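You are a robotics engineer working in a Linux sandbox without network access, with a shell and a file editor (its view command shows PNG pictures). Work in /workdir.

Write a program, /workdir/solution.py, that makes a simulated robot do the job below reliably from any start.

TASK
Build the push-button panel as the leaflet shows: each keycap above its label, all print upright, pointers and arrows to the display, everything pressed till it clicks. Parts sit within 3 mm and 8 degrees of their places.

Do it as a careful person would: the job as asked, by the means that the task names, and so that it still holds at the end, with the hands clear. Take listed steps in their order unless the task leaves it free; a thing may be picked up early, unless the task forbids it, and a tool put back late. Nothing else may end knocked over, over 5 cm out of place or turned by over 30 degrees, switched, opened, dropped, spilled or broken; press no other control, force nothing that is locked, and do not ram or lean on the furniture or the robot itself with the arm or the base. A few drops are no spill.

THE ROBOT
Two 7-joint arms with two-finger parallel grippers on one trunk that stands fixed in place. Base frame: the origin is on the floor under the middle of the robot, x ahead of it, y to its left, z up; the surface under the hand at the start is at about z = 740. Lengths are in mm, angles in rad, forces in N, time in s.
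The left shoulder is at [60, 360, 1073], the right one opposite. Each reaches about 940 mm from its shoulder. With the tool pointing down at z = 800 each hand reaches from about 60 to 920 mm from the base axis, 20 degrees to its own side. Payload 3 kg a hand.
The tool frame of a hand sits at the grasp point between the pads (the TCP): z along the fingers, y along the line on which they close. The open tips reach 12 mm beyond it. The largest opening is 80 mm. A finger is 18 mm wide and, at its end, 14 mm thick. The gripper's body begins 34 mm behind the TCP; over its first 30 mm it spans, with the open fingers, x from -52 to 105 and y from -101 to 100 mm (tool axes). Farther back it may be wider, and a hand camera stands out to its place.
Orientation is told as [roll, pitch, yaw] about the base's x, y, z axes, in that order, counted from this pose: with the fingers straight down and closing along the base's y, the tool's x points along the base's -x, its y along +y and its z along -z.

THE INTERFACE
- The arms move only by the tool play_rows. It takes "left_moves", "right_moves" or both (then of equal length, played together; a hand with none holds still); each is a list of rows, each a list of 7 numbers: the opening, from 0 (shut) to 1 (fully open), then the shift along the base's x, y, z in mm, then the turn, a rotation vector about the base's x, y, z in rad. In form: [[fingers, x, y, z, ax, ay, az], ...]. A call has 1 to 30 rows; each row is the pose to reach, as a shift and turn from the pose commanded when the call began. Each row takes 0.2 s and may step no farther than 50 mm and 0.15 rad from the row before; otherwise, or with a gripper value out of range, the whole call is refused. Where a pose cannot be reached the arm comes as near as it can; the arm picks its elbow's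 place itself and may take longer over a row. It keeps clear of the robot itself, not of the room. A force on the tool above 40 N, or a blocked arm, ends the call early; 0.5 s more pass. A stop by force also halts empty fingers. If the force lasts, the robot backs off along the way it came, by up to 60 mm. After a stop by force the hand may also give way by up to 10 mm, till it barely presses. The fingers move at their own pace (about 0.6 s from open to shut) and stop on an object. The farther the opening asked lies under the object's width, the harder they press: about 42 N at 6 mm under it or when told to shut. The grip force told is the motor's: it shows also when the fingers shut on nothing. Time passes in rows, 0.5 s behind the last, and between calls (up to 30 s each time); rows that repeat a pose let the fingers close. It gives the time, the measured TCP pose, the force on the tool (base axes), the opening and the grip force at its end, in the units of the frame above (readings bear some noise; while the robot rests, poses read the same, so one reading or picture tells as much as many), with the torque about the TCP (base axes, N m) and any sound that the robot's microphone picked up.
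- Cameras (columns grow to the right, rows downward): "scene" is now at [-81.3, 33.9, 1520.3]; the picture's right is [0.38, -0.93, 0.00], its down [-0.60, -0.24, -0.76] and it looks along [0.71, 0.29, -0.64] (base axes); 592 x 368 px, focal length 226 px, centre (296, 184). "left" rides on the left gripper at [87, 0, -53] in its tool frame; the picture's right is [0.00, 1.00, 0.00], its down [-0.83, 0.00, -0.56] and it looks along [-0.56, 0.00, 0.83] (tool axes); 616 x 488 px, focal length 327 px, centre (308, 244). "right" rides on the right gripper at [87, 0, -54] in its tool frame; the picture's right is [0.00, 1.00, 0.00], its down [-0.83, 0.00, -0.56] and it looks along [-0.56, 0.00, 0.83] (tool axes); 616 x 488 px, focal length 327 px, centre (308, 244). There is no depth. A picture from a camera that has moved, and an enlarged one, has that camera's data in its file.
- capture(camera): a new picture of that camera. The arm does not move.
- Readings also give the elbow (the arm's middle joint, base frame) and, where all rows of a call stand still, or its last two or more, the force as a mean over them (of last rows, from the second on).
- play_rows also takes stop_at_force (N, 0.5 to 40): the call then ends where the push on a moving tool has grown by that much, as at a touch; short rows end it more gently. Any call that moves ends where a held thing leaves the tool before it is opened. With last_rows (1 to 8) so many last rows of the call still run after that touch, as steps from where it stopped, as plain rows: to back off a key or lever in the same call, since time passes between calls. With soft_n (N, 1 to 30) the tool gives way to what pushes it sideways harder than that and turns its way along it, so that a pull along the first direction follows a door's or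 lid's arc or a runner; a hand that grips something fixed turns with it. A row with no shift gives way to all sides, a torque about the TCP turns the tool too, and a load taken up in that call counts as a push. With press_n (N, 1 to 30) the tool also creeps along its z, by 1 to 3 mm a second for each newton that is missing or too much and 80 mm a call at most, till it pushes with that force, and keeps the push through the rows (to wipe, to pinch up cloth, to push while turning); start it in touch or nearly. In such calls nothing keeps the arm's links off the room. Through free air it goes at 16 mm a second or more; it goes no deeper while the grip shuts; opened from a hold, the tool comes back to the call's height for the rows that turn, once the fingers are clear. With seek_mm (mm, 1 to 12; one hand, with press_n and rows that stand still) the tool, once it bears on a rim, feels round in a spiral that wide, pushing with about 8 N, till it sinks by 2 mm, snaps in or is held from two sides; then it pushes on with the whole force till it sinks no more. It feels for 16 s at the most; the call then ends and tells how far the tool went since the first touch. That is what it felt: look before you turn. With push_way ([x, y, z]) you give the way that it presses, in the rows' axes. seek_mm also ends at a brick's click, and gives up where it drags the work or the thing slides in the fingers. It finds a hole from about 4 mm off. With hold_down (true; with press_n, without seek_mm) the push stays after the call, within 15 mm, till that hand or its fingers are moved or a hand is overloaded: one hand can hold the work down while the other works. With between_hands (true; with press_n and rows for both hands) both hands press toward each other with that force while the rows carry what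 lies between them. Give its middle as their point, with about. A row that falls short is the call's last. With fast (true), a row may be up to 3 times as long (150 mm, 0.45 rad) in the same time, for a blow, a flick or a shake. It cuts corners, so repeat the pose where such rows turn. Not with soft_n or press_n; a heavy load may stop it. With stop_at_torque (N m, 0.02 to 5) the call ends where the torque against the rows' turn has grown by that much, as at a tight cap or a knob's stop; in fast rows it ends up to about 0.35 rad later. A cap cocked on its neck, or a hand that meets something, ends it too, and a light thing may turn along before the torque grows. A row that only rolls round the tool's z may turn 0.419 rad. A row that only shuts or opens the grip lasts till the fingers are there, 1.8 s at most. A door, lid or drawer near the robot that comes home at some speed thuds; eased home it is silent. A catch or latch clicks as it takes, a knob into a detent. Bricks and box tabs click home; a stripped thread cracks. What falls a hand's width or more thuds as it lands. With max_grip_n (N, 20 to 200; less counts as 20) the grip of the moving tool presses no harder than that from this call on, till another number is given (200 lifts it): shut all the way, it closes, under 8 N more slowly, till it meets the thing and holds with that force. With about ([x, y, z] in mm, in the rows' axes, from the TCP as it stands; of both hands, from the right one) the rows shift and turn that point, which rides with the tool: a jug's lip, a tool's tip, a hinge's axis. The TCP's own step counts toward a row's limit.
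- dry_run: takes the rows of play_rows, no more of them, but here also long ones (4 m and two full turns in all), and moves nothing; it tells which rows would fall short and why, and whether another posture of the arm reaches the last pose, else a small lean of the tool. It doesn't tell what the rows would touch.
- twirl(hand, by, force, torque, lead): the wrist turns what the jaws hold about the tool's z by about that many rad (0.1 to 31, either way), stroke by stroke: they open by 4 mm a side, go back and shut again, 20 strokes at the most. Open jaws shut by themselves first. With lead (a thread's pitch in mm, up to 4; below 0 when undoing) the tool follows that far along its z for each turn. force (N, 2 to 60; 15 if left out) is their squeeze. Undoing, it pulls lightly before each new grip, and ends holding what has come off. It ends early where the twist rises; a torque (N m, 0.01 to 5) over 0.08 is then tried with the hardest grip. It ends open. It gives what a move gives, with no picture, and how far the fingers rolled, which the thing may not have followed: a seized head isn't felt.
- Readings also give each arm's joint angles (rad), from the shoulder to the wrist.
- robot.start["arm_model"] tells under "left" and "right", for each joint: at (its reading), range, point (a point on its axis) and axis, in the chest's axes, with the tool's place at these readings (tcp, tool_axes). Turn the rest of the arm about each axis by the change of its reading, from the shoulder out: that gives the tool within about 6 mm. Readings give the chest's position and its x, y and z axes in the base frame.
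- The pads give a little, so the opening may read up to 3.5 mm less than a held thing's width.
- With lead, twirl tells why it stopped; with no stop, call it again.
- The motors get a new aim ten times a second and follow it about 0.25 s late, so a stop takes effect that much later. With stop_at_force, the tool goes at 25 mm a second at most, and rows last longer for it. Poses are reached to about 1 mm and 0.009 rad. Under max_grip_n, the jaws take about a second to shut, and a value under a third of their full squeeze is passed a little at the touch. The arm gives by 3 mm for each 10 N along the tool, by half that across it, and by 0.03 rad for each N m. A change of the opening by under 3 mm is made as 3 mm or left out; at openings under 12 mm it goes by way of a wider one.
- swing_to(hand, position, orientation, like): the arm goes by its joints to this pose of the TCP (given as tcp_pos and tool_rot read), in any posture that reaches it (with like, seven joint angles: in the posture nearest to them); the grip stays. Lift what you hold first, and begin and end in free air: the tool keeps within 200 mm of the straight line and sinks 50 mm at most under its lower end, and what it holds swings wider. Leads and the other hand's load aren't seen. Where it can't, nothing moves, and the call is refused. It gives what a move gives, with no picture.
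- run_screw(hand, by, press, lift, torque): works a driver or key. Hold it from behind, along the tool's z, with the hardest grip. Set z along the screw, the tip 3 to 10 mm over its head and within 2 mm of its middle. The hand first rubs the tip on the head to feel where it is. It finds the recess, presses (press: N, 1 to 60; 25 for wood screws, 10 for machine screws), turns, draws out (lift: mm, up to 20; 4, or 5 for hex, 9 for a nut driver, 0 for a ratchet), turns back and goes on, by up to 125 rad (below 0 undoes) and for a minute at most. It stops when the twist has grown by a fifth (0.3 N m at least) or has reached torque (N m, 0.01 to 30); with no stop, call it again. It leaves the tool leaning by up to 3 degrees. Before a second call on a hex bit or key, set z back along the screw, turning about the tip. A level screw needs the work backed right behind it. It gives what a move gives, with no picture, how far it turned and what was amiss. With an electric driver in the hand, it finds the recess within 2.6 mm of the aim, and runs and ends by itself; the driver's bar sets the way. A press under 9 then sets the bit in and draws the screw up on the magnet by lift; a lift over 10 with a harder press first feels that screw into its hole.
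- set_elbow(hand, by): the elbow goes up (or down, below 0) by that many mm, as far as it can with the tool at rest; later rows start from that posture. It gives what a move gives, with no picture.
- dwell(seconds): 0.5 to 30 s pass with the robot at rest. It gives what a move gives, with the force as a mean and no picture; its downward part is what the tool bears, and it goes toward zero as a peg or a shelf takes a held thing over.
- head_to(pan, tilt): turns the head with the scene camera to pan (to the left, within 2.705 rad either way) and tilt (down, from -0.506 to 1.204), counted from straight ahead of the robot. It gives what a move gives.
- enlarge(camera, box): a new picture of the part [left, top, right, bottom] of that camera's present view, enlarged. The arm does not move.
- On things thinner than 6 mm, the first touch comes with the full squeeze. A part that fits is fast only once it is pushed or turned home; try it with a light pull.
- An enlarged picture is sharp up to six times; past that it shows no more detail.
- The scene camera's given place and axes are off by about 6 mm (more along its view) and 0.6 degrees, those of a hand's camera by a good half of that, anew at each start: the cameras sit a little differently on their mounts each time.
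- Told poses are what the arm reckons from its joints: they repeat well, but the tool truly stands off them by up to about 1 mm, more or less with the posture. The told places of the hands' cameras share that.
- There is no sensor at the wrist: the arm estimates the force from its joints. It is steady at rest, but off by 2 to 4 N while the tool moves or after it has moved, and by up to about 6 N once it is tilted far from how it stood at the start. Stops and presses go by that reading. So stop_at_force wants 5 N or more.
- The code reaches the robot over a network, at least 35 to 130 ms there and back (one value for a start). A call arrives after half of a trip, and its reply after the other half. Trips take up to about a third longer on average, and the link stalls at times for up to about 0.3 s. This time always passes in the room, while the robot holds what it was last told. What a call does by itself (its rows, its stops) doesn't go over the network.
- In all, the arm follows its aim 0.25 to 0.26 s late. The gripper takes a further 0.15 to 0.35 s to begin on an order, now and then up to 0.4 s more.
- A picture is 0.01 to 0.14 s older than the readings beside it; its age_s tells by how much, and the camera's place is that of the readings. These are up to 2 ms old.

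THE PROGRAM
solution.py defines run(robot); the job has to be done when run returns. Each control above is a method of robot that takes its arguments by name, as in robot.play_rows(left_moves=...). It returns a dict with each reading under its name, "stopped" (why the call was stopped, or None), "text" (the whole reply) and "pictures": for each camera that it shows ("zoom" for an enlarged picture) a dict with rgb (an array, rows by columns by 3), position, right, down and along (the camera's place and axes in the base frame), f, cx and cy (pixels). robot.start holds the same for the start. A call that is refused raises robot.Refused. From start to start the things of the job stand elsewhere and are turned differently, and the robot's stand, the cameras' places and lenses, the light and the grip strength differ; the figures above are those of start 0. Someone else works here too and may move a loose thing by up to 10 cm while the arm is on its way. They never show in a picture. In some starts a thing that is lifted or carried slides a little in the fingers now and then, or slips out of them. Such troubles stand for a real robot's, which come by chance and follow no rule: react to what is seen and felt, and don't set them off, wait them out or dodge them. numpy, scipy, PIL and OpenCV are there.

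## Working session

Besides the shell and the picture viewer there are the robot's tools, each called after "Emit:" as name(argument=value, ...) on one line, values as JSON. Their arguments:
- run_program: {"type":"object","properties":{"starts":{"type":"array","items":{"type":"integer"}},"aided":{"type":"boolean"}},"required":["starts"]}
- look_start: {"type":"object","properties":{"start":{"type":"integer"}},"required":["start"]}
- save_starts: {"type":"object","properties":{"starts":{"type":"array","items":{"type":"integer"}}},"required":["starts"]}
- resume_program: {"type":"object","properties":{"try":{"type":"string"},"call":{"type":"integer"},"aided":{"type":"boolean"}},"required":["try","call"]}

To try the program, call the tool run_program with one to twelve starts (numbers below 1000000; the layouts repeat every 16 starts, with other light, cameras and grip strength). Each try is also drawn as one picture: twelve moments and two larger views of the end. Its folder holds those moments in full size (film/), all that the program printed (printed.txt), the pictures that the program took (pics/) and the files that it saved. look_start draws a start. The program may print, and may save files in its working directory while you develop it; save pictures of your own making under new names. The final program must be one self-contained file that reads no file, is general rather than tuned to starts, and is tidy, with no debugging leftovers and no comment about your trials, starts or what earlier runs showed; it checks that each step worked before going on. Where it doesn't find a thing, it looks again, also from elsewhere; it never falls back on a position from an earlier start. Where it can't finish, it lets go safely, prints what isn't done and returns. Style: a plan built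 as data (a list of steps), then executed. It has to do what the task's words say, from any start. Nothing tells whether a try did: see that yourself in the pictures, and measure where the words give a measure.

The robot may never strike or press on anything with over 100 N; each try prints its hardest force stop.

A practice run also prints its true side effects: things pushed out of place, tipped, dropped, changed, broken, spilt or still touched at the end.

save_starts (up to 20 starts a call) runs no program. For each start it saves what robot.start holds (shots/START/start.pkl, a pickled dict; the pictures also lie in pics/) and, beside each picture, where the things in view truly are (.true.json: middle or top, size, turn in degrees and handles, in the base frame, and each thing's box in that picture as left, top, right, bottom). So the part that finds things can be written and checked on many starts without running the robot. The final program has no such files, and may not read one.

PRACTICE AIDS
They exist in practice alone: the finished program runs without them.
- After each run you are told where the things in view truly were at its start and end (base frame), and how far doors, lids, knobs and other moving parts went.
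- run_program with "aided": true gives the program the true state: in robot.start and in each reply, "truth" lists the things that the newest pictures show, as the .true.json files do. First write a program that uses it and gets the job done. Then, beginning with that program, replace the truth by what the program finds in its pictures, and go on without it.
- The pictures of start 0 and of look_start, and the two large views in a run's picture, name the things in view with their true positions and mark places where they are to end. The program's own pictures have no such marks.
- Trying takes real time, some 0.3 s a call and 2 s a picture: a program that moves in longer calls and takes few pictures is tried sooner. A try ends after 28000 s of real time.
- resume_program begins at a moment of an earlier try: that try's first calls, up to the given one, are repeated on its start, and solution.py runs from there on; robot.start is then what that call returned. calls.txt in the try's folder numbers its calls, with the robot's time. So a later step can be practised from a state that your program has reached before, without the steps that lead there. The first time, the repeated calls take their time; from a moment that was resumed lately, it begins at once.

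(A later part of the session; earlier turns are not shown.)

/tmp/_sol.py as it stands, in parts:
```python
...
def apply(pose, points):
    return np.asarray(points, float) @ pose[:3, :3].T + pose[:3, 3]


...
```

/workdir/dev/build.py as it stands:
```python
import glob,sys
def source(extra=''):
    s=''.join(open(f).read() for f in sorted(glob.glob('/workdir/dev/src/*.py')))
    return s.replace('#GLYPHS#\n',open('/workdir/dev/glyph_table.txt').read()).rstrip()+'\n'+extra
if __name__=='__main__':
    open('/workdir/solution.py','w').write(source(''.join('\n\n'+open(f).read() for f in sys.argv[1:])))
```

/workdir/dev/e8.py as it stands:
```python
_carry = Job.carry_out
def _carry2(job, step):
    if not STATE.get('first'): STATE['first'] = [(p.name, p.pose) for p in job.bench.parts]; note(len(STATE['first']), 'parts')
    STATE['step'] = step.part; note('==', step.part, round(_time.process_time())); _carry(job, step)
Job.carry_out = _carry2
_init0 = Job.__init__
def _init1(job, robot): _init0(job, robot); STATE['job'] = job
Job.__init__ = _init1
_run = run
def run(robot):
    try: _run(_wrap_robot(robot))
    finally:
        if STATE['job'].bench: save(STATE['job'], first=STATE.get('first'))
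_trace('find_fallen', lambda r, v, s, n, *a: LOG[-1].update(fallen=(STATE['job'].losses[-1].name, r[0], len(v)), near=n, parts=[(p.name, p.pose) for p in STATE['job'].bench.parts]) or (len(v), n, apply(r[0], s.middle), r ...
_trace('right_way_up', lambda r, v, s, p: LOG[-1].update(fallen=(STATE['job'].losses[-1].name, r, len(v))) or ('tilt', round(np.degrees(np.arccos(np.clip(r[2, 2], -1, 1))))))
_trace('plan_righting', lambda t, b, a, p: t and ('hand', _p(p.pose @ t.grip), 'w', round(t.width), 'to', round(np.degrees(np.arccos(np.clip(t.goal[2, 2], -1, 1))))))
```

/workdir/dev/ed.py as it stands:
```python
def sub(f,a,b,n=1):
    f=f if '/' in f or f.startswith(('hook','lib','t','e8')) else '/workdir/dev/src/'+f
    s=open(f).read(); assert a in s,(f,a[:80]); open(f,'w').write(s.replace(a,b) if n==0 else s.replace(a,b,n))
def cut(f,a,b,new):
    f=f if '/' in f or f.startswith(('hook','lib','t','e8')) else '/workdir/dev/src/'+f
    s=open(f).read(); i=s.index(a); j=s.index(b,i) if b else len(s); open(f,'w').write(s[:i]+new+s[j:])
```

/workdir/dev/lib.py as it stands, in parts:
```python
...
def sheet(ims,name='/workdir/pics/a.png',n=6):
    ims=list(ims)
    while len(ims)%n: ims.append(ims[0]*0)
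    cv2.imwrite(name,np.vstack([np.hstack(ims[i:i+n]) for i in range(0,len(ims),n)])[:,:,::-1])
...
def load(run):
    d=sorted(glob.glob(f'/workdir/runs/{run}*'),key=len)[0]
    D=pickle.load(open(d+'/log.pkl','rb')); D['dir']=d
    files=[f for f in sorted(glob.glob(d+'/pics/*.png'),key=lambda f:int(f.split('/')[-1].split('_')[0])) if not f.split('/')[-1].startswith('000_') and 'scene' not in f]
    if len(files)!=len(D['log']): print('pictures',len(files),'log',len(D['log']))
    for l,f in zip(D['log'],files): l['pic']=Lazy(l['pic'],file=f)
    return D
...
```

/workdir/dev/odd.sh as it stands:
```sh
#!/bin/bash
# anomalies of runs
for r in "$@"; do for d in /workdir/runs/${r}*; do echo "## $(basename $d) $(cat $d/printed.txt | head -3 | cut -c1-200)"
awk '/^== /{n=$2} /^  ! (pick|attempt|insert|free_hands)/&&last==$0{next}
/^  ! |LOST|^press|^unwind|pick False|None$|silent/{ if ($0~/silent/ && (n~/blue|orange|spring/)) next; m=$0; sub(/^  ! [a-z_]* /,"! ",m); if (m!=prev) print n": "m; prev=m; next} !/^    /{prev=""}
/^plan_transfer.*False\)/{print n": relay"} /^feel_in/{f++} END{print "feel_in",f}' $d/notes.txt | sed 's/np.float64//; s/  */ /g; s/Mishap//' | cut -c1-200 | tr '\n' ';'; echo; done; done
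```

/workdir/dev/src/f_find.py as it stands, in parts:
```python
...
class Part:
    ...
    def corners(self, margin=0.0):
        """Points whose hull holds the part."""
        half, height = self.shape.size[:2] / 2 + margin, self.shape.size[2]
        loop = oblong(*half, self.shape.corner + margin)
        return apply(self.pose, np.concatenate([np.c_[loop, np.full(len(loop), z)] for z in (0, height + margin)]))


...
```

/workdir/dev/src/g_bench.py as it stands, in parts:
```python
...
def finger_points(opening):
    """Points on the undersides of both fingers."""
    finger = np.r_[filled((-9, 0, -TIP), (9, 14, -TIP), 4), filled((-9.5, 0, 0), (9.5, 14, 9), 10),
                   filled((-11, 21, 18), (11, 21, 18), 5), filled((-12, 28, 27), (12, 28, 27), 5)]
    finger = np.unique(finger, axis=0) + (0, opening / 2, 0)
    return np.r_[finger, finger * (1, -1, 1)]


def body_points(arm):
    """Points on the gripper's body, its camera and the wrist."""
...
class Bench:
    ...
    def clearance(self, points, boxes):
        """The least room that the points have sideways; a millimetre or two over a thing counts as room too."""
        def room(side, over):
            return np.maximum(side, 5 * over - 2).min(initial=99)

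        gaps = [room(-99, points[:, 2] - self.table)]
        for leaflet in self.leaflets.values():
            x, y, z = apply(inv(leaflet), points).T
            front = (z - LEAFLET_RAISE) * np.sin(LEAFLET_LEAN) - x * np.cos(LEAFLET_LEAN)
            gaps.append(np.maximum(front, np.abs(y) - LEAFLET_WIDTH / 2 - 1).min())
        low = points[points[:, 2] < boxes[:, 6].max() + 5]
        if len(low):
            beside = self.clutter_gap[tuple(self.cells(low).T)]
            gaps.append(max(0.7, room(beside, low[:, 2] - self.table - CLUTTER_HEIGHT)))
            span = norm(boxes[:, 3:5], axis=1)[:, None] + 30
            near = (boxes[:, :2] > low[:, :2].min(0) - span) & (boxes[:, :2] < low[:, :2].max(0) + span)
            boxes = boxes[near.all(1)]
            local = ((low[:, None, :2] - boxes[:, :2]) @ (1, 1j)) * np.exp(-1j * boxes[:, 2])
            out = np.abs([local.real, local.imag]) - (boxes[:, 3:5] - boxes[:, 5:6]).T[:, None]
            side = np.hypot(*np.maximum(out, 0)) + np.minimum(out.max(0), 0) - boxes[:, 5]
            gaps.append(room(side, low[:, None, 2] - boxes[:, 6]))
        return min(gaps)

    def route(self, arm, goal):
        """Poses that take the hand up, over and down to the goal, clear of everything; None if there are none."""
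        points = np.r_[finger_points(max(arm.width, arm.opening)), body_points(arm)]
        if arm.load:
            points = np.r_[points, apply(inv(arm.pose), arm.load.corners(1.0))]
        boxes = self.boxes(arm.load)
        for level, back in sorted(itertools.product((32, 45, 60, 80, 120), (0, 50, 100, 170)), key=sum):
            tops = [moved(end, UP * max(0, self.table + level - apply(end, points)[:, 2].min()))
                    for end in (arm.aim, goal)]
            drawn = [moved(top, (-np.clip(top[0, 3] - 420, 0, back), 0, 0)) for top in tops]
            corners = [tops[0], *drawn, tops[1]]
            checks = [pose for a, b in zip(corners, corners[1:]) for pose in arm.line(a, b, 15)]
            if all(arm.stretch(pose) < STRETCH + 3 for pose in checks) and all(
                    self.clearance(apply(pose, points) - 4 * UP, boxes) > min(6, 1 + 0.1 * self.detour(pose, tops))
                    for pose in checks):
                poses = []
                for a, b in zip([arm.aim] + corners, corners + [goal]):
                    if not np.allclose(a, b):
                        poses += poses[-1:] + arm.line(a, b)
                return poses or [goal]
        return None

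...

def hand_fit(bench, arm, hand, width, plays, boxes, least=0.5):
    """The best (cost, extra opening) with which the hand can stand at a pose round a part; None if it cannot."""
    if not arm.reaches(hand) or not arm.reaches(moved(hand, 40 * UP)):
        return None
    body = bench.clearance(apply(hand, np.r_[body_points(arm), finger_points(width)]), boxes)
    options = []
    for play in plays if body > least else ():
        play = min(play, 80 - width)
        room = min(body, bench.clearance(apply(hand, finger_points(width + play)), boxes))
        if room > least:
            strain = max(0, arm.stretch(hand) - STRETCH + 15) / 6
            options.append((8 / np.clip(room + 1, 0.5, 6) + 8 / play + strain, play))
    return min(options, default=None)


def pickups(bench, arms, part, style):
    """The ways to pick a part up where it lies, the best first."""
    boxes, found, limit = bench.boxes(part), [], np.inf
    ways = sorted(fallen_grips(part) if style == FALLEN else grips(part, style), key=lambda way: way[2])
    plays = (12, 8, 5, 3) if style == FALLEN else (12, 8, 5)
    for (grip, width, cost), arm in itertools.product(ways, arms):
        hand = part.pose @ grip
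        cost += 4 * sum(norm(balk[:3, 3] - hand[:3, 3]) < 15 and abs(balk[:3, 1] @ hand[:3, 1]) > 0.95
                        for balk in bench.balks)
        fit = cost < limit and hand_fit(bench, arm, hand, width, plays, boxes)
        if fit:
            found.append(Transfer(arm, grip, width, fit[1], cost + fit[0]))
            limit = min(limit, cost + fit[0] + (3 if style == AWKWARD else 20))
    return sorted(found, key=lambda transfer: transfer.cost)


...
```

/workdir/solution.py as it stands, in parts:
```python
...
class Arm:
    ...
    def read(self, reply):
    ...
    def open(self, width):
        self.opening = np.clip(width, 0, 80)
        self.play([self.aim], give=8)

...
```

View /workdir/runs/029_start4/film.png

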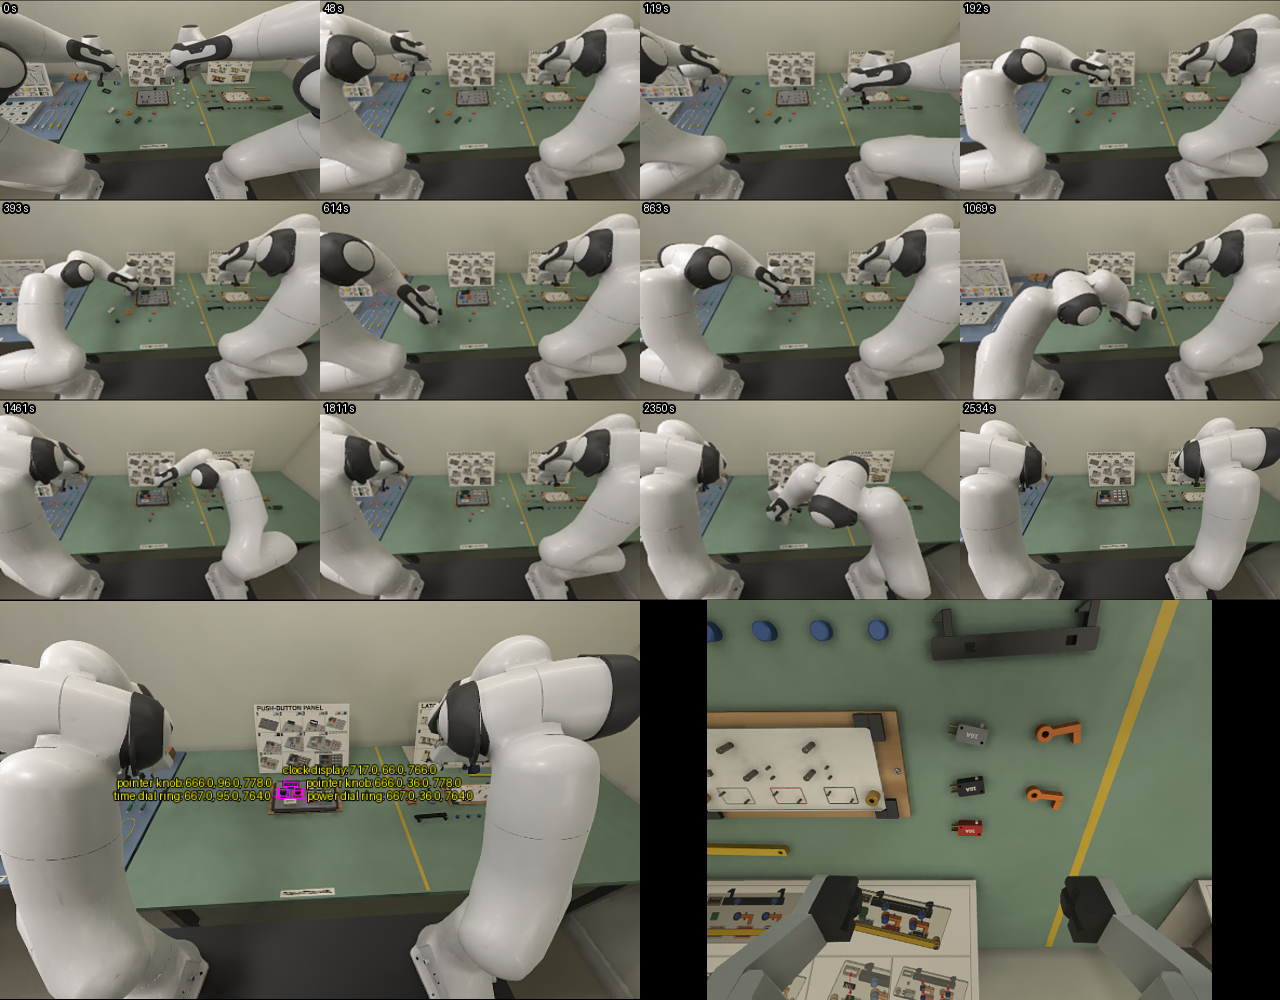

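```bash
cd /workdir/dev; sed -n 386,400p /workdir/runs/029_start4/notes.txt | cut -c1-210; echo; awk '/^== 3/{p=1} /^== 4/{p=0} p' /workdir/runs/029_start4/notes.txt | grep -v "follow<" | cut -c1-190 | head -60
```

```text
seat_here [-0.46  0.54  0.09] [-0.1  0.4 -0.1]
inspect [1.1 0.7] CLICK
    807.5 l follow<g           [629.71   4.29 930.51] err [ 0.71 -0.34 -0.02] [ 0. -1.  5.] F [ 1.1  1.3 -0.8] w 80.0 [ 0.7  0.5 -0.1  1.7  0.1  0.9  0.5]  
== spring 153
plan_transfer spring [797.12 167.98 739.74] [-0.   0.  92.5] ('left', '[ 0.   0.  13.6] [  0.   0. -90.]', 12, 6, np.float64(8.0), True)
    810.4 l follow<g           [796.82 167.04 780.1 ] err [-0.29 -0.94 -1.24] [-2. -2.  1.] F [-0.6  1.1  0.4] w 24.6 [ 0.3  1.1 -0.1  1.1  0.2  0.9  0.2]  
sight spring [796.62 168.16 739.88] [ 0.   0.  41.7]
    811.4 l move<pick          [796.29 168.59 767.71] err [-0.17 -0.09 -1.51] [-2. -2.  1.] F [-0.5  1.4  0.1] w 24.6   
    813.2 l move<lower         [796.69 168.19 753.61] err [ 0.23 -0.49 -0.61] [-2. -2. -1.] F [-0.3  0.8  0.8] w 24.6   
    814.4 l open<pick          [796.99 168.49 752.91] err [ 0.53 -0.19 -1.31] [-2. -2.  1.] F [-0.3  1.2  0.6] w 12.0   
pick True [ -0.42   0.01 -13.04] [ 0.2  0.  39.1]
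    819.1 l follow<g           [794.79 165.69 824.91] err [ 0.42 -0.89 22.13] [ 2. -2.  5.] F [ 0.2  0.2 -0.8] w 12.0 [ 0.2  1.   0.1  1.2 -0.1  1.  -1.4]  stopped in row 20 (left hand): passed its limit at 40 
  ! follow Mishap('stopped in row 20 (left hand): the force on the tool passed its limit at 40 N (the readings are from after the stop); the commanded pose is now the measured one')
  ! attempt Mishap('stopped in row 20 (left hand): the force on the tool passed its limit at 40 N (the readings are from after the stop); the commanded pose is now the measured one')
    823.2 l follow<g           [513.79 -72.21 772.31] err [-0.89 -0.96 -0.49] [-2.  2. -0.] F [-0.5  0.7  1.3] w 12.0 [ 0.6  0.7  0.2  1.9 -0.2  0.6 -0.9]  

== 3 245
plan_transfer 3 [ 749.48 -288.55  739.74] [-0.   0.  76.8] ('right', '[ 0.   0.  13.6] [ 0.  0. 90.]', 12, 6, np.float64(5.8), True)
sight 3 [ 750.98 -288.16  740.79] [-0.   0.  76.4]
    1357.0 r move<pick          [ 750.54 -288.9   769.79] err [-0.78 -1.07  0.24] [0. 2. 4.] F [-1.9 -3.4  0.1] w 31.1   
    1358.8 r move<lower         [ 750.84 -289.    758.99] err [-0.48 -1.17  4.44] [2. 1. 4.] F [-1.4 -0.7  0.5] w 31.1   stopped in row 6 (right hand): changed by as much as was asked; the 
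    1359.6 r open<pick          [ 750.94 -289.    759.19] err [-0.88 -0.84  0.03] [0. 0. 0.] F [-1.4 -0.7  0.2] w 31.1   
    1360.6 r rise<pick          [ 750.74 -289.1   787.39] err [-1.08 -0.94  0.23] [-2.  0.  0.] F [-1.4 -0.7 -0.4] w 31.1   
  ! pick Mishap('the fingers did not get round the 3')
  ! attempt Mishap('the fingers did not get round the 3')
plan_transfer 3 [ 749.87 -288.04  739.74] [-0.   0.  76.7] ('right', '[ 0.   0.  13.6] [ 0.  0. 90.]', 12, 6, np.float64(9.8), True)
sight 3 [ 751.05 -288.08  740.81] [-0.   0.  76.4]
    1374.9 r move<pick          [ 751.21 -288.41  769.72] err [-0.97 -0.42  0.55] [ 1. -3. -3.] F [-2.6  0.2  1. ] w 31.1   
    1376.7 r move<lower         [ 751.51 -288.31  754.52] err [-0.67 -0.32  0.35] [ 1. -3. -3.] F [-1.9  0.   1.8] w 31.1   
    1377.8 r open<pick          [ 751.51 -288.41  754.52] err [-0.67 -0.42  0.35] [ 2. -4. -3.] F [-1.8 -0.1  1.5] w 18.3   
pick True [  0.57   0.02 -13.7 ] [  0.2   0.2 -89.8]
    1383.8 r rise<_insert2      [717.55 -81.14 828.42] err [-1.2  -0.15 -0.03] [-3.  2. -6.] F [-1.7 -1.  -1.1] w 28.3   
    1385.0 r open<_insert2      [717.55 -81.14 828.52] err [-1.2  -0.15  0.07] [-3.  2. -6.] F [-1.6 -0.9 -0.8] w 12.4   
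DROP at [  57. -105.]
  ! attempt Mishap('dropped')
plan_transfer 3 [ 704.37 -190.76  739.74] [ -0.  -0. -50.] ('right', '[ 0.    0.   15.72] [  0.  -17.2  90. ]', 12, 6, np.float64(11.9), True)
sight 3 [ 704.59 -192.15  739.96] [ -0.   0. -51.]
    1391.8 r move<pick          [ 705.05 -192.76  771.57] err [-0.1  -0.98  0.69] [ 3. -0. -5.] F [-2.9 -1.5  0.6] w 31.3   
    1393.1 r move<lower         [ 704.85 -192.86  765.87] err [-0.3  -1.08  9.99] [ 1.  1. -5.] F [-2.2 -2.3  1.5] w 31.3   stopped in row 4 (right hand): changed by as much as was asked; th
    1393.9 r open<pick          [ 704.95 -192.76  765.97] err [-0.37 -1.21 -0.39] [0. 0. 0.] F [-2.  -2.3  1.6] w 31.3   
    1394.9 r rise<pick          [ 704.45 -192.87  793.37] err [-0.87 -1.31 -0.99] [-0.  0. -0.] F [-2.6  1.7 -1.1] w 31.3   
  ! pick Mishap('the fingers did not get round the 3')
  ! attempt Mishap('the fingers did not get round the 3')
plan_transfer 3 [ 704.55 -191.05  739.74] [ -0.    0.  -50.2] ('right', '[ 0.    0.   15.72] [  0.  -17.2  90. ]', 12, 6, np.float64(16.3), True)
sight 3 [ 704.63 -190.91  740.54] [ -0.    0.  -50.9]
    1401.4 r move<pick          [ 705.02 -190.97  772.15] err [-0.64 -0.45  0.74] [3. 1. 3.] F [-3.4 -2.   0.8] w 31.3   
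    1402.9 r move<lower         [ 704.52 -191.07  766.45] err [-1.14 -0.55 10.04] [2. 3. 3.] F [-3.5 -0.5  1.6] w 31.3   stopped in row 5 (right hand): changed by as much as was asked; the 
    1403.7 r open<pick          [ 704.62 -191.07  766.45] err [-0.5  -0.42 -0.01] [0. 0. 0.] F [-3.2 -1.   1.4] w 31.3   
    1404.7 r rise<pick          [ 704.92 -191.17  793.75] err [-0.2  -0.51 -0.71] [-0. -0. -0.] F [-1.7 -3.2 -1.8] w 31.3   
  ! pick Mishap('the fingers did not get round the 3')
  ! attempt Mishap('the fingers did not get round the 3')
find_fallen 3 [ 704.63 -190.91  746.54] [ 704.87 -190.5   746.07] 0.96
right_way_up tilt 0
plan_transfer 3 [ 704.87 -190.55  740.07] [ -0.3  -0.4 -50.6] ('right', '[ 0.   0.  13.6] [0. 0. 0.]', 12, 10, np.float64(6.0), False)
sight 3 [ 704.76 -189.95  740.63] [ -0.    0.  -49.9]
    1423.8 r move<pick          [ 705.08 -189.56  769.09] err [ 0.02 -0.26 -0.58] [-0.  6. -3.] F [-1.1 -0.7  0.2] w 35.3   
    1425.5 r move<lower         [ 704.38 -190.16  754.49] err [-0.68 -0.86 -0.18] [-0.  6. -3.] F [-1.9 -0.9  2.7] w 35.3   
    1426.8 r open<pick          [ 704.38 -190.16  754.59] err [-0.68 -0.86 -0.08] [-0.  6. -3.] F [-2.1 -0.8  2.6] w 22.5   
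pick True [  0.14   0.03 -13.96] [ 0.3 -0.2  0.2]
check_hold [  1.53   0.28 -15.13] [ 0.3 -0.7  0. ]
    1432.0 r move<lower         [514.63 -69.28 754.66] err [0.56 0.16 1.27] [-5. -4. -1.] F [-2.3 -2.7  5.2] w 22.5   
    1432.8 r ease<lay_down      [514.63 -69.28 754.66] err [-0.48 -0.44 -0.1 ] [0. 3. 1.] F [-1.5 -1.8  1.7] w 22.5   
    1433.8 r open<let_go        [514.63 -69.28 754.66] err [-0.48 -0.44 -0.1 ] [0. 3. 1.] F [-1.1 -2.2  1. ] w 33.6   
    1434.8 r rise<let_go        [514.93 -69.27 782.46] err [-0.18 -0.44 -0.3 ] [-0.  3.  3.] F [-2.1 -2.2 -1.6] w 33.6   
plan_transfer 3 [515.74 -70.18 739.74] [  0.   0. -45.] ('right', '[ 0.   0.  13.6] [ 0.  0. 90.]', 12, 6, np.float64(5.6), True)
sight 3 [514.32 -70.11 740.43] [ -0.    0.  -45.5]
    1439.5 r move<pick          [513.88 -70.31 769.12] err [-0.82 -0.34 -0.52] [-3. -1. -1.] F [-2.2 -2.1  0.9] w 30.4   
    1441.3 r move<lower         [513.88 -70.01 754.62] err [-0.82 -0.04 -0.02] [-3. -1.  1.] F [-1.8 -0.2  0.9] w 30.4   
    1442.5 r open<pick          [513.98 -70.01 754.62] err [-0.72 -0.04 -0.02] [-3. -1.  1.] F [-1.8 -0.1  1.2] w 18.3   
pick True [  0.18   0.02 -14.19] [  0.1   0.2 -90.1]
check_hold [  0.04  -0.05 -14.27] [ -0.4  -0.  -90.5]
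    1447.0 r move<insert        [720.8  -93.15 792.42] err [-0.6  -0.6  -0.16] [ 2. -2.  0.] F [-1.8  0.3 -0.2] w 18.3   
seat_here [-0.1  -0.07 -0.12] [-0.2 -0.6 -0.7]
check_hold [  0.21  -0.07 -14.39] [ -0.5  -0.1 -90.4]
    1448.0 r move<insert        [721.18 -92.82 784.57] err [-0.04 -0.37 -0.27] [ 2. -3.  2.] F [-2.3 -2.2  1.6] w 18.3   
    1449.5 r move<lower         [721.38 -93.22 782.47] err [ 0.16 -0.77  5.93] [ 2. -3.  2.] F [-0.9 -1.4  2.2] w 18.3   stopped in row 4 (right hand): changed by as much as was asked; the 
```

```bash
cd /workdir/dev; cat > t45.py <<'E'
from lib import *
D=load('029_start4'); L=D['log']
ims=[]
idx=[i for i,l in enumerate(L) if l['step']=='3']
for i in idx:
    if L[i]['tag'] in('sight','scan'): print(i,L[i]['tag'],L[i].get('part',[''])[0],L[i]['args'] and np.round(L[i]['args'][0]))
for i in [i for i in idx if L[i]['tag']=='sight'][:4]+[i for i in idx if L[i]['tag']=='look_round'][:2]:
    ims.append(cv2.resize(np.ascontiguousarray(L[i]['pic']['rgb'][::-1,::-1]),(460,364)))
sheet(ims,n=3)
print([(n,p[:2,3].round()) for n,p in D['first']])
for l in L:
    if l['step']=='3' and 'near' in l: print([(n,p[:2,3].round()) for n,p in l['parts'] if n in '456789'])
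E
python t45.py; grep -n "sight 4\|plan_transfer 4" /workdir/runs/029_start4/notes.txt | head -3; grep -n "changed by" /workdir/runs/029_start4/notes.txt | cut -c1-130 | awk '{print}' | grep " r " | head -40
```

```text
369 sight 3 [ 749. -289.  746.]
370 scan  ()
371 scan  [ 851. -266.  745.]
372 scan  [ 750. -290.  745.]
373 scan  [ 683. -446.  745.]
374 scan  [ 608. -447.  745.]
375 sight 3 [ 750. -288.  746.]
376 scan  ()
377 scan  [ 702. -196.  745.]
378 scan  [ 687. -206.  745.]
379 sight 3 [ 704. -191.  746.]
380 scan  ()
381 scan  [ 851. -260.  745.]
382 scan  [ 704. -193.  745.]
383 scan  [ 680. -437.  745.]
384 sight 3 [ 705. -191.  746.]
388 sight 3 [ 705. -191.  746.]
390 sight 3 [516. -70. 746.]
[('blue ring', array([878., 337.])), ('knob', array([782., -21.])), ('6', array([ 779., -193.])), ('spring', array([752., 185.])), ('bezel', array([770., 416.])), ('OPEN', array([541., 325.])), ('orange ring', array([519., 191.])), ('knob', array([441., 262.])), ('display', array([445., 115.])), ('STOP', array([502.,  -3.])), ('START', array([440.,  28.])), ('1', array([ 596., -178.])), ('0', array([ 872., -272.])), ('3', array([ 749., -289.])), ('4', array([ 705., -222.])), ('8', array([ 639., -258.])), ('2', array([ 649., -386.])), ('5', array([ 588., -324.])), ('7', array([ 554., -277.])), ('9', array([ 393., -347.]))]
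[('6', array([ 779., -193.])), ('4', array([ 705., -222.])), ('8', array([ 639., -258.])), ('5', array([ 588., -324.])), ('7', array([ 554., -277.])), ('9', array([ 393., -347.]))]
754:plan_transfer 4 [ 704.87 -222.33  739.74] [  0.    0.  -25.2] ('right', '[ 0.   0.  13.6] [0. 0. 0.]', 12, 6, np.float64(5.9), True)
756:sight 4 [ 705.77 -221.27  740.39] [  0.   -0.  -25.3]
779:plan_transfer 4 [ 660.73 -203.75  751.43] [ 90.3   0.  -70.2] ('right', '[0.18 8.13 9.86] [ 6.2 64.4 95.6]', 12, 10, np.float64(11.6), False)
653:    1335.5 r move<lower         [721.85 -57.1  781.6 ] err [-0.34 -1.11  6.17] [ 9. -3. -4.] F [-1.5 -0.9  3. ] w 18.3   stopp
670:    1358.8 r move<lower         [ 750.84 -289.    758.99] err [-0.48 -1.17  4.44] [2. 1. 4.] F [-1.4 -0.7  0.5] w 31.1   stopp
693:    1393.1 r move<lower         [ 704.85 -192.86  765.87] err [-0.3  -1.08  9.99] [ 1.  1. -5.] F [-2.2 -2.3  1.5] w 31.3   st
703:    1402.9 r move<lower         [ 704.52 -191.07  766.45] err [-1.14 -0.55 10.04] [2. 3. 3.] F [-3.5 -0.5  1.6] w 31.3   stopp
739:    1449.5 r move<lower         [721.38 -93.22 782.47] err [ 0.16 -0.77  5.93] [ 2. -3.  2.] F [-0.9 -1.4  2.2] w 18.3   stopp
808:    1572.9 r move<lower         [685.97 -19.79 781.89] err [-0.36  0.63  4.73] [ 0. -4.  1.] F [0.4 0.7 2.4] w 22.5   stopped 
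893:    1702.6 r move<lower         [514.11 -71.82 754.16] err [-0.72 -0.33  1.52] [-2. -1. -1.] F [-1.4 -0.6  1.5] w 22.5   stopp
993:    1871.6 r move<lower         [650.95 -20.56 781.7 ] err [-1.13 -0.22  5.89] [9. 2. 1.] F [-0.8 -1.6  4.1] w 18.3   stopped 
1064:    2021.0 r move<lower         [649.94 -56.7  783.21] err [-0.8  -0.56  5.1 ] [-2.  0.  0.] F [-0.7 -0.4 -0.7] w 18.3   stop
1339:    2515.6 r move<lower         [615.81 -93.32 777.51] err [-0.56 -0.54  2.17] [-4.  0.  1.] F [-0.3 -1.5  2.7] w 18.3   stop
```

View /workdir/pics/a.png

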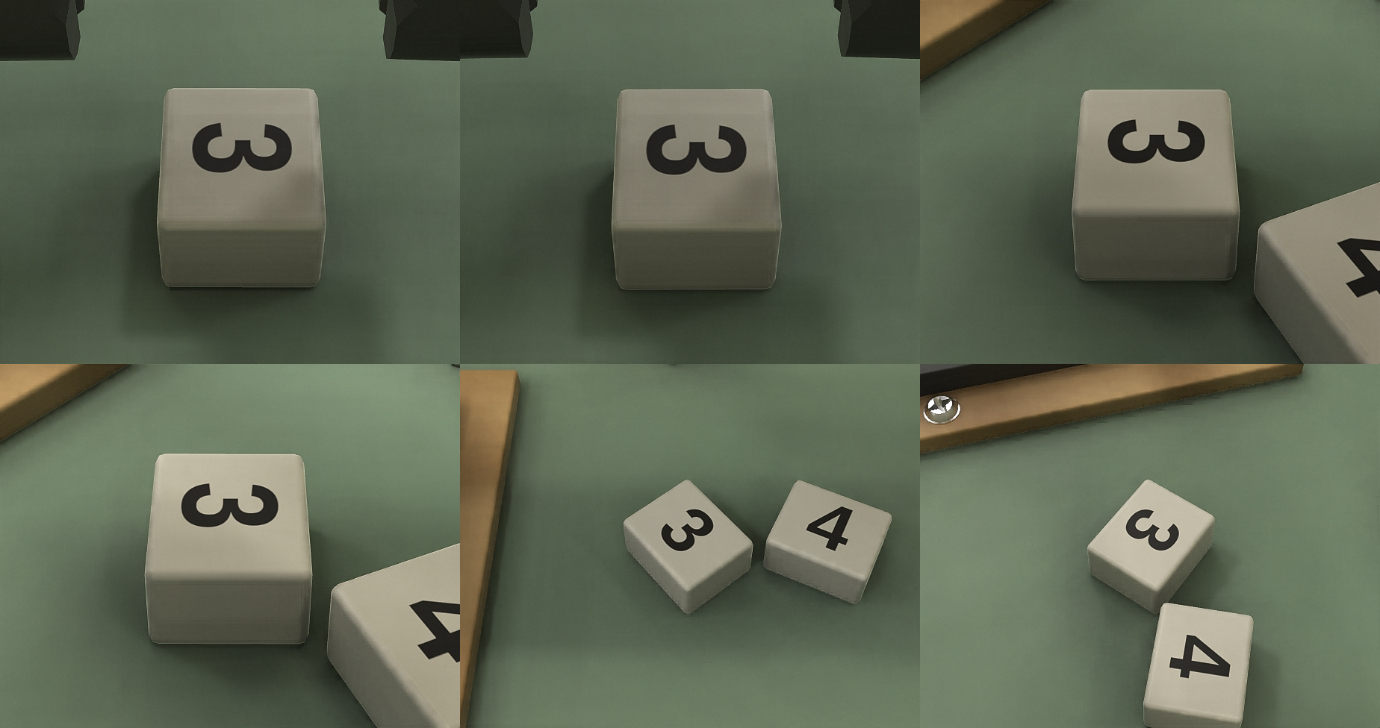

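```bash
cd /workdir/dev; cat t38.py; python t38.py 0 1 2 3 4 5 6 7 > /tmp/p0a.txt 2>&1 & python t38.py 8 9 10 11 12 13 14 15 > /tmp/p0b.txt 2>&1; wait; cat /tmp/p0a.txt /tmp/p0b.txt | cut -c1-260
```

```text
from t10 import *
R={0:'024_start16',1:'026_start17',2:'025_start18',3:'026_start19',4:'026_start36',5:'026_start21',6:'026_start22',7:'026_start39',8:'017_start8',9:'018_start9',10:'026_start26',11:'026_start27',12:'026_start28',13:'026_start29',14:'026_start30',15:'026_start31'}
def prep(s):
    D=load(R.get(s,s)); job=setup(D); b=job.bench; b.leaflets={}
    for l in [l for l in D['log'] if l['tag']=='scan' and not l['args']][:8]: b.note_leaflets(lview(l))
    return D,job
if __name__=='__main__':
    for s in map(int,sys.argv[1:]):
        D,job=prep(s); b=job.bench
        print('##',s,[((inv(b.panel)@v)[:2,3].round().tolist(),round(np.degrees(heading(v)),1),round(float(b.leaflet_shares[k]),2)) for k,v in b.leaflets.items()],flush=True)
        dry(job,False)
## 0 [([161.0, 5.0], np.float64(0.6), 0.91), ([146.0, -732.0], np.float64(0.2), 0.79)]
## 1 [([150.0, -15.0], np.float64(0.5), 0.86), ([157.0, -736.0], np.float64(0.1), 0.74)]
8            [ 875. -281.] right [-17.  90.] 12 2.4 16.7 True 21 19 0.1
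## 2 [([123.0, -17.0], np.float64(-0.6), 0.85), ([157.0, -736.0], np.float64(-0.4), 0.9)]
9            [ 834. -228.] right [-9. 90.] 12 2.4 16.0 True 23 14 0.1
## 3 [([155.0, 0.0], np.float64(-0.3), 0.89), ([157.0, -736.0], np.float64(-0.0), 0.72)]
## 4 [([157.0, 1.0], np.float64(-0.3), 0.84), ([159.0, -734.0], np.float64(1.9), 0.74)]
## 5 [([141.0, -7.0], np.float64(0.6), 0.97), ([157.0, -736.0], np.float64(-0.2), 0.72)]
spring       [885. 340.] left [ 52. 180.] 5 10 19.4 False 36 36 4.6
## 6 [([150.0, 2.0], np.float64(-3.1), 0.87), ([154.0, -737.0], np.float64(-0.2), 0.94)]
## 7 [([136.0, -13.0], np.float64(-3.4), 0.96), ([159.0, -737.0], np.float64(0.1), 0.7)]
## 8 [([150.0, 22.0], np.float64(-0.5), 0.84), ([155.0, -736.0], np.float64(-0.1), 0.73)]
## 9 [([159.0, -1.0], np.float64(-0.0), 0.86), ([159.0, -737.0], np.float64(-0.2), 0.72)]
## 10 [([157.0, 0.0], np.float64(0.2), 0.83), ([160.0, -735.0], np.float64(-0.2), 0.7)]
STOP         [828. -38.] right [17. 15.] 12 10 17.3 False 14 13 1.0
## 11 [([150.0, 38.0], np.float64(-0.5), 0.87), ([148.0, -731.0], np.float64(0.1), 0.7)]
5            [ 781. -173.] right [17. 90.] 12 2.4 16.6 True 24 11 0.1
## 12 [([138.0, 79.0], np.float64(2.0), 0.91), ([155.0, -737.0], np.float64(0.3), 0.72)]
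## 13 [([137.0, 17.0], np.float64(-3.4), 0.85), ([155.0, -735.0], np.float64(-0.5), 0.92)]
display      [896. 244.] left [ -26. -110.] 12 10 21.1 False 11 21 0.6
## 14 [([153.0, 5.0], np.float64(-2.3), 0.85), ([157.0, -736.0], np.float64(-0.3), 0.72)]
## 15 [([157.0, 1.0], np.float64(2.2), 0.91), ([156.0, -736.0], np.float64(-0.5), 0.85)]
```

```bash
cd /workdir/dev; python - <<'E'
from ed import *
sub('g_bench.py','''def hand_fit(bench, arm, hand, width, plays, boxes, least=0.5):
    """The best (cost, extra opening) with which the hand can stand at a pose round a part; None if it cannot."""''','''def hand_fit(bench, arm, hand, width, plays, boxes, least=0.5, doubt=0.0):
    """The best (cost, extra opening) with which the hand can stand at a pose round a part; None if it cannot.

    It needs more room than least; doubt tells by how much the hand may miss the pose.
    """''')
sub('g_bench.py','8 / np.clip(room + 1, 0.5, 6)','8 / np.clip(room - doubt + 1, 0.5, 6)')
sub('g_bench.py','hand_fit(bench, arm, hand, width, plays, boxes)\n        if fit:\n            found','hand_fit(bench, arm, hand, width, plays, boxes, doubt=1.0)\n        if fit:\n            found')
sub('g_bench.py','max(0.7, room(beside','max(1.7, room(beside')
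cut('g_bench.py','''        points = np.r_[finger_points(max''','''        for level, back''','''        carried = [apply(inv(arm.pose), arm.load.corners(1.0))] if arm.load else []
        points, at_goal = (np.concatenate([finger_points(opening), body_points(arm), *carried])
                           for opening in (max(arm.width, arm.opening), arm.width if arm.load else arm.opening))
        boxes = self.boxes(arm.load)
        if self.clearance(apply(goal, at_goal), boxes) < -1:
            return None
''')
E
python t38.py 0 1 2 3 4 5 6 7 > /tmp/p1a.txt 2>&1 & python t38.py 8 9 10 11 12 13 14 15 > /tmp/p1b.txt 2>&1; wait; cat /tmp/p1a.txt /tmp/p1b.txt | sed 's/^\(## [0-9]*\).*/\1/' | tr '\n' ';' | sed 's/;##/\n##/g; s/  */ /g'; echo; sed -n '/def dry/,$p' t10.py
```

```text
## 0
## 1;8 [ 875. -281.] right [-17. 90.] 12 2.4 16.7 True 21 19 0.0;0 [832. 120.] left [-9. 95.] 12 10 15.0 False 9 13 1.0
## 2;9 [ 834. -228.] right [-9. 90.] 12 2.4 16.9 True 23 14 0.1
## 3
## 4
## 5;spring [885. 340.] left [ 52. 180.] 5 10 20.1 False 36 36 4.4
## 6
## 7
## 8
## 9;6 [841. -83.] right [ 26. -90.] 12 10 15.5 False 20 13 0.7
## 10;STOP [828. -38.] right [17. 20.] 12 10 17.4 False 15 13 1.0
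## 11
## 12
## 13;display [896. 244.] left [ -26. -110.] 12 10 21.5 False 11 21 0.6
## 14
## 15;
def dry(job,verbose=True):
    b=job.bench
    for step in make_plan(job.stems):
        part=job.loose_part(step)
        for k in range(3):
            t0=time.time(); t=plan_transfer(b,job.arms,part,step.seats(b.panel))
            if not t: print(step.part,'NONE',part.pose[:2,3]); part.pose=step.seats(b.panel)[0]; break
            a=t.arm; a.opening=a.width=t.width+t.play; g=moved(part.pose@t.grip,28*UP); r1=b.route(a,g); a.pose=a.aim=part.pose@t.grip; a.load=part; a.width=t.width
            g=moved(t.goal,(30-step.depth if t.final else 20)*UP)@t.grip; r2=b.route(a,g); a.load=None; a.pose=a.aim=moved(t.goal@t.grip,28*UP)
            e=np.degrees(Rotation.from_matrix(t.grip[:3,:3]).as_euler('xyz'))
            if verbose or not(r1 and r2) or t.cost>15: print(f'{step.part:12s}',part.pose[:2,3].round(),a.side,e[1:].round(),t.play,t.release,round(t.cost,1),t.final,r1 and len(r1),r2 and len(r2),round(time.time()-t0,1))
            part.pose=t.goal
            if t.final: break
        part.seated=True
if __name__=='__main__':
    D=load(sys.argv[1]); print({k:(v[:3,3],heading(v)) for k,v in D['leaflets'].items()}); dry(setup(D))
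    cv2.imwrite('/workdir/pics/a.png',D['clutter'][::-1,::-1]*255)
```

```bash
cd /workdir/dev; python build.py hook.py e8.py && python -c "
exec(open('/workdir/solution.py').read())"
```

```text
(no output)
```

Emit:
run_program(starts=[37])

```text
start 37: the program ran to its end; ended at 819 s after 670 calls; force stops 0; side effects: none; picture: runs/030_start37/film.png
truly, at the start (base frame, mm): time dial ring middle [757.0, 338.0, 744.0], turned 117.0 degrees; power dial ring middle [557.0, 502.0, 744.0], turned 114.0 degrees; button spring middle [884.0, 339.0, 746.0], turned -53.0 degrees; seven keycap middle [624.0, -123.0, 746.0], turned -27.0 degrees; start keycap middle [625.0, -210.0, 746.0], turned -4.0 degrees; two keycap middle [680.0, -82.0, 746.0], turned 12.0 degrees; four keycap middle [570.0, -292.0, 746.0], turned -75.0 degrees; nine keycap middle [498.0, -121.0, 746.0], turned 50.0 degrees; zero keycap middle [462.0, 44.0, 746.0], turned 171.0 degrees; stop keycap middle [563.0, -139.0, 746.0], turned -164.0 degrees; one keycap middle [458.0, -174.0, 746.0], turned 58.0 degrees; six keycap middle [721.0, -274.0, 746.0], turned -140.0 degrees; three keycap middle [792.0, -160.0, 746.0], turned 173.0 degrees; eight keycap middle [423.0, -106.0, 746.0], turned 82.0 degrees; five keycap middle [541.0, 83.0, 746.0], turned -69.0 degrees; pointer knob middle [468.0, 251.0, 749.0], turned -19.0 degrees
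truly, at the end (base frame, mm): time dial ring middle [666.0, 196.0, 764.0], turned -90.0 degrees; power dial ring middle [666.0, 136.0, 764.0], turned -90.0 degrees; seven keycap middle [651.0, 80.0, 769.0], turned -90.0 degrees; two keycap middle [721.0, 44.0, 769.0], turned -90.0 degrees; four keycap middle [686.0, 80.0, 769.0], turned -90.0 degrees; nine keycap middle [651.0, 8.0, 769.0], turned -91.0 degrees; zero keycap middle [616.0, 44.0, 769.0], turned -90.0 degrees; stop keycap middle [616.0, 80.0, 769.0], turned -90.0 degrees; one keycap middle [721.0, 80.0, 769.0], turned -90.0 degrees; six keycap middle [686.0, 8.0, 769.0], turned -90.0 degrees; three keycap middle [721.0, 8.0, 769.0], turned -89.0 degrees; eight keycap middle [651.0, 44.0, 769.0], turned -90.0 degrees; five keycap middle [686.0, 44.0, 769.0], turned -89.0 degrees; pointer knob middle [666.0, 196.0, 778.0], turned -90.0 degrees; pointer knob middle [666.0, 136.0, 778.0], turned -90.0 degrees; clock display middle [717.0, 166.0, 766.0], turned -90.0 degrees
The panel is built.
```

```bash
cd /workdir/dev; ./odd.sh 030; cat > ends.py <<'E'
"""contact sheet of the last two hand pictures of each run"""
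import sys,glob,cv2,numpy as np
ims=[]
for r in sys.argv[1:]:
    for d in sorted(glob.glob(f'/workdir/runs/{r}*')):
        fs=sorted(glob.glob(d+'/pics/*.png'),key=lambda f:int(f.split('/')[-1].split('_')[0]))[-2:]
        a=[cv2.imread(f)[::-1,::-1] for f in fs[::-1]]
        a=[cv2.resize(x,(330,262),interpolation=cv2.INTER_AREA)[:,35:295] for x in a]
        im=np.ascontiguousarray(np.hstack(a)); im=np.uint8(255*(im/max(np.percentile(im,99.5),1)).clip(0,1)**.8)
        cv2.putText(im,d.split('_')[-1],(3,16),0,.55,(0,255,255),2); ims.append(im)
n=min(3,len(ims))
while len(ims)%n: ims.append(ims[0]*0)
cv2.imwrite('/workdir/pics/ends.png',np.vstack([np.hstack(ims[i:i+n]) for i in range(0,len(ims),n)]))
E
python ends.py 029 030
```

```text
## 030_start37 The panel is built.
bezel: relay;knob: ! ('the knob is no longer there');spring: relay;spring: pick False False;8: relay;feel_in 11;
```

View /workdir/pics/ends.png

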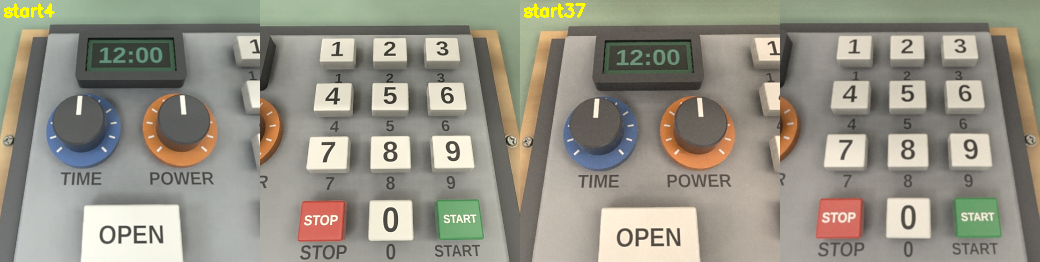

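```bash
cd /workdir/dev; cat > lint.py <<'E'
import ast,re,build,collections
s=build.source(); t=ast.parse(s)
loads=collections.Counter(); defs=set()
for n in ast.walk(t):
    if isinstance(n,ast.Name): (loads.update([n.id]) if isinstance(n.ctx,ast.Load) else defs.add(n.id))
    elif isinstance(n,ast.Attribute): (loads.update([n.attr]) if isinstance(n.ctx,ast.Load) else defs.add(n.attr))
    elif isinstance(n,(ast.FunctionDef,ast.ClassDef)): defs.add(n.name)
    elif isinstance(n,ast.alias): defs.add(n.asname or n.name)
print('unused',sorted(d for d in defs if not loads[d] and not d.startswith('_')))
for f in ast.walk(t):
    if isinstance(f,ast.FunctionDef):
        used={n.id for n in ast.walk(f) if isinstance(n,ast.Name) and isinstance(n.ctx,ast.Load)}
        un=[a.arg for a in f.args.args if a.arg not in used and a.arg!='self']+[n.id for n in ast.walk(f) if isinstance(n,ast.Name) and isinstance(n.ctx,ast.Store) and n.id not in used and n.id!='_']
        if un: print(f.name,un)
print('no docstring',[f.name for f in ast.walk(t) if isinstance(f,ast.FunctionDef) and not ast.get_docstring(f) and len(f.body)>2 and f.name!='__init__'])
L=s.split('\n'); print(len(L),'lines; long',[i+1 for i,l in enumerate(L) if len(l)>120], 'trailing',[i+1 for i,l in enumerate(L) if l!=l.rstrip()])
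for i,l in enumerate(L):
    if l.startswith('# ---') : print(i+1,repr(L[i-2][-20:]),repr(L[i-1]),l[66:],repr(L[i+1][:20]),repr(L[i+2][:20]))
E
python lint.py; head -c 900 glyph_table.txt; wc glyph_table.txt
```

```text
unused ['run']
no docstring ['camera_pose', 'run', 'shows', 'read', 'rows', 'errors', 'follow', 'prepare', 'let_go']
1730 lines; long [] trailing []
18 'form import Rotation' ''  geometry '' 'def unit(v):'
61 '' ''  what things look like '' '# Outlines of the pr'
321 '' ''  finding shapes in pictures '' 'class View:'
490 '' ''  the arms "# A hand's pose has " ''
690 '' ''  finding the panel and the parts '' 'BARE_PANEL, LEAFLET_'
892 '' ''  the bench and the ways to move on it '' 'CLUTTER_HEIGHT = 25.'
1192 '' ''  the job '' '@dataclass(frozen=Tr'
GLYPHS = {
    "0": "hSWTJ5kpnyujLqg0rz+0Urdlt3G3lrWmsrWtwKbLndKT1obYedhq1l/RVslQvkutSJhHiUhlSlJORVI7WDJhK2sndyU= ewBfAksGQwk4"
         "DS4TJRocIhYqDzQKQAVOA1sAbwCJA6UJuw/IFNEc3CTkLOk070H1SvhZ/GX9dP+C/5b+pfu79cfw0OvZ5OLc6tHwxvmx/KL/if92/Fv5T"
         "vVB8DbqLOQj3BvTFMsPwgu2B5wCjAA=",
    "1": "XwEGKAMqAk0ET1csWyteLV7YXNpX2wLbAN4B/gT//f7//P/c/dqu2qrZqNemAaIA",
    "2": "NgsiFhIkBzcDRARGSElKR1I3Xy1vKIYmmyqnMa8+sE2qW5tphHlZkzKrHbwOywDfAP4D//3+//z/2vzXWtdX1lXUXMtnwX6yyojceels9"
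         "Vr5R/Y29C7tI+EY0Q69B6ICiABhAUkG",
    "3": "ZQFNBjgMKhMcHREpDDMIQAtCSkVMQ1E5WTBnKnYnhSeVKaAspzGvO7FEsU+rWqBjj2iAal1rXG1cjV2QYJF3kZOUoJernbSkuK64vLTHq"
         "tCf1I7Yethm1VjPTcVGtkO0BLcBuAC7BswP2R3nLvBG+Vn8dv+Q/7P7x/bV8eHr7OPy3PnS/sP/s/um9JrpkNmIyYOwf619sHvEdtNy3m"
         "zmZu9d9FT3SPc+9C/uJOAX0w/CCaYChgA=",
    "4": "lzGZN5dElqWQpzemNaQ3oX1PkzM= jgCJAwKkAKsAyQTLk8yWz5f+mf/P/9L8087YzP7L/8n/qvyn2KfUp  51  108 4825 glyph_table.txt
```

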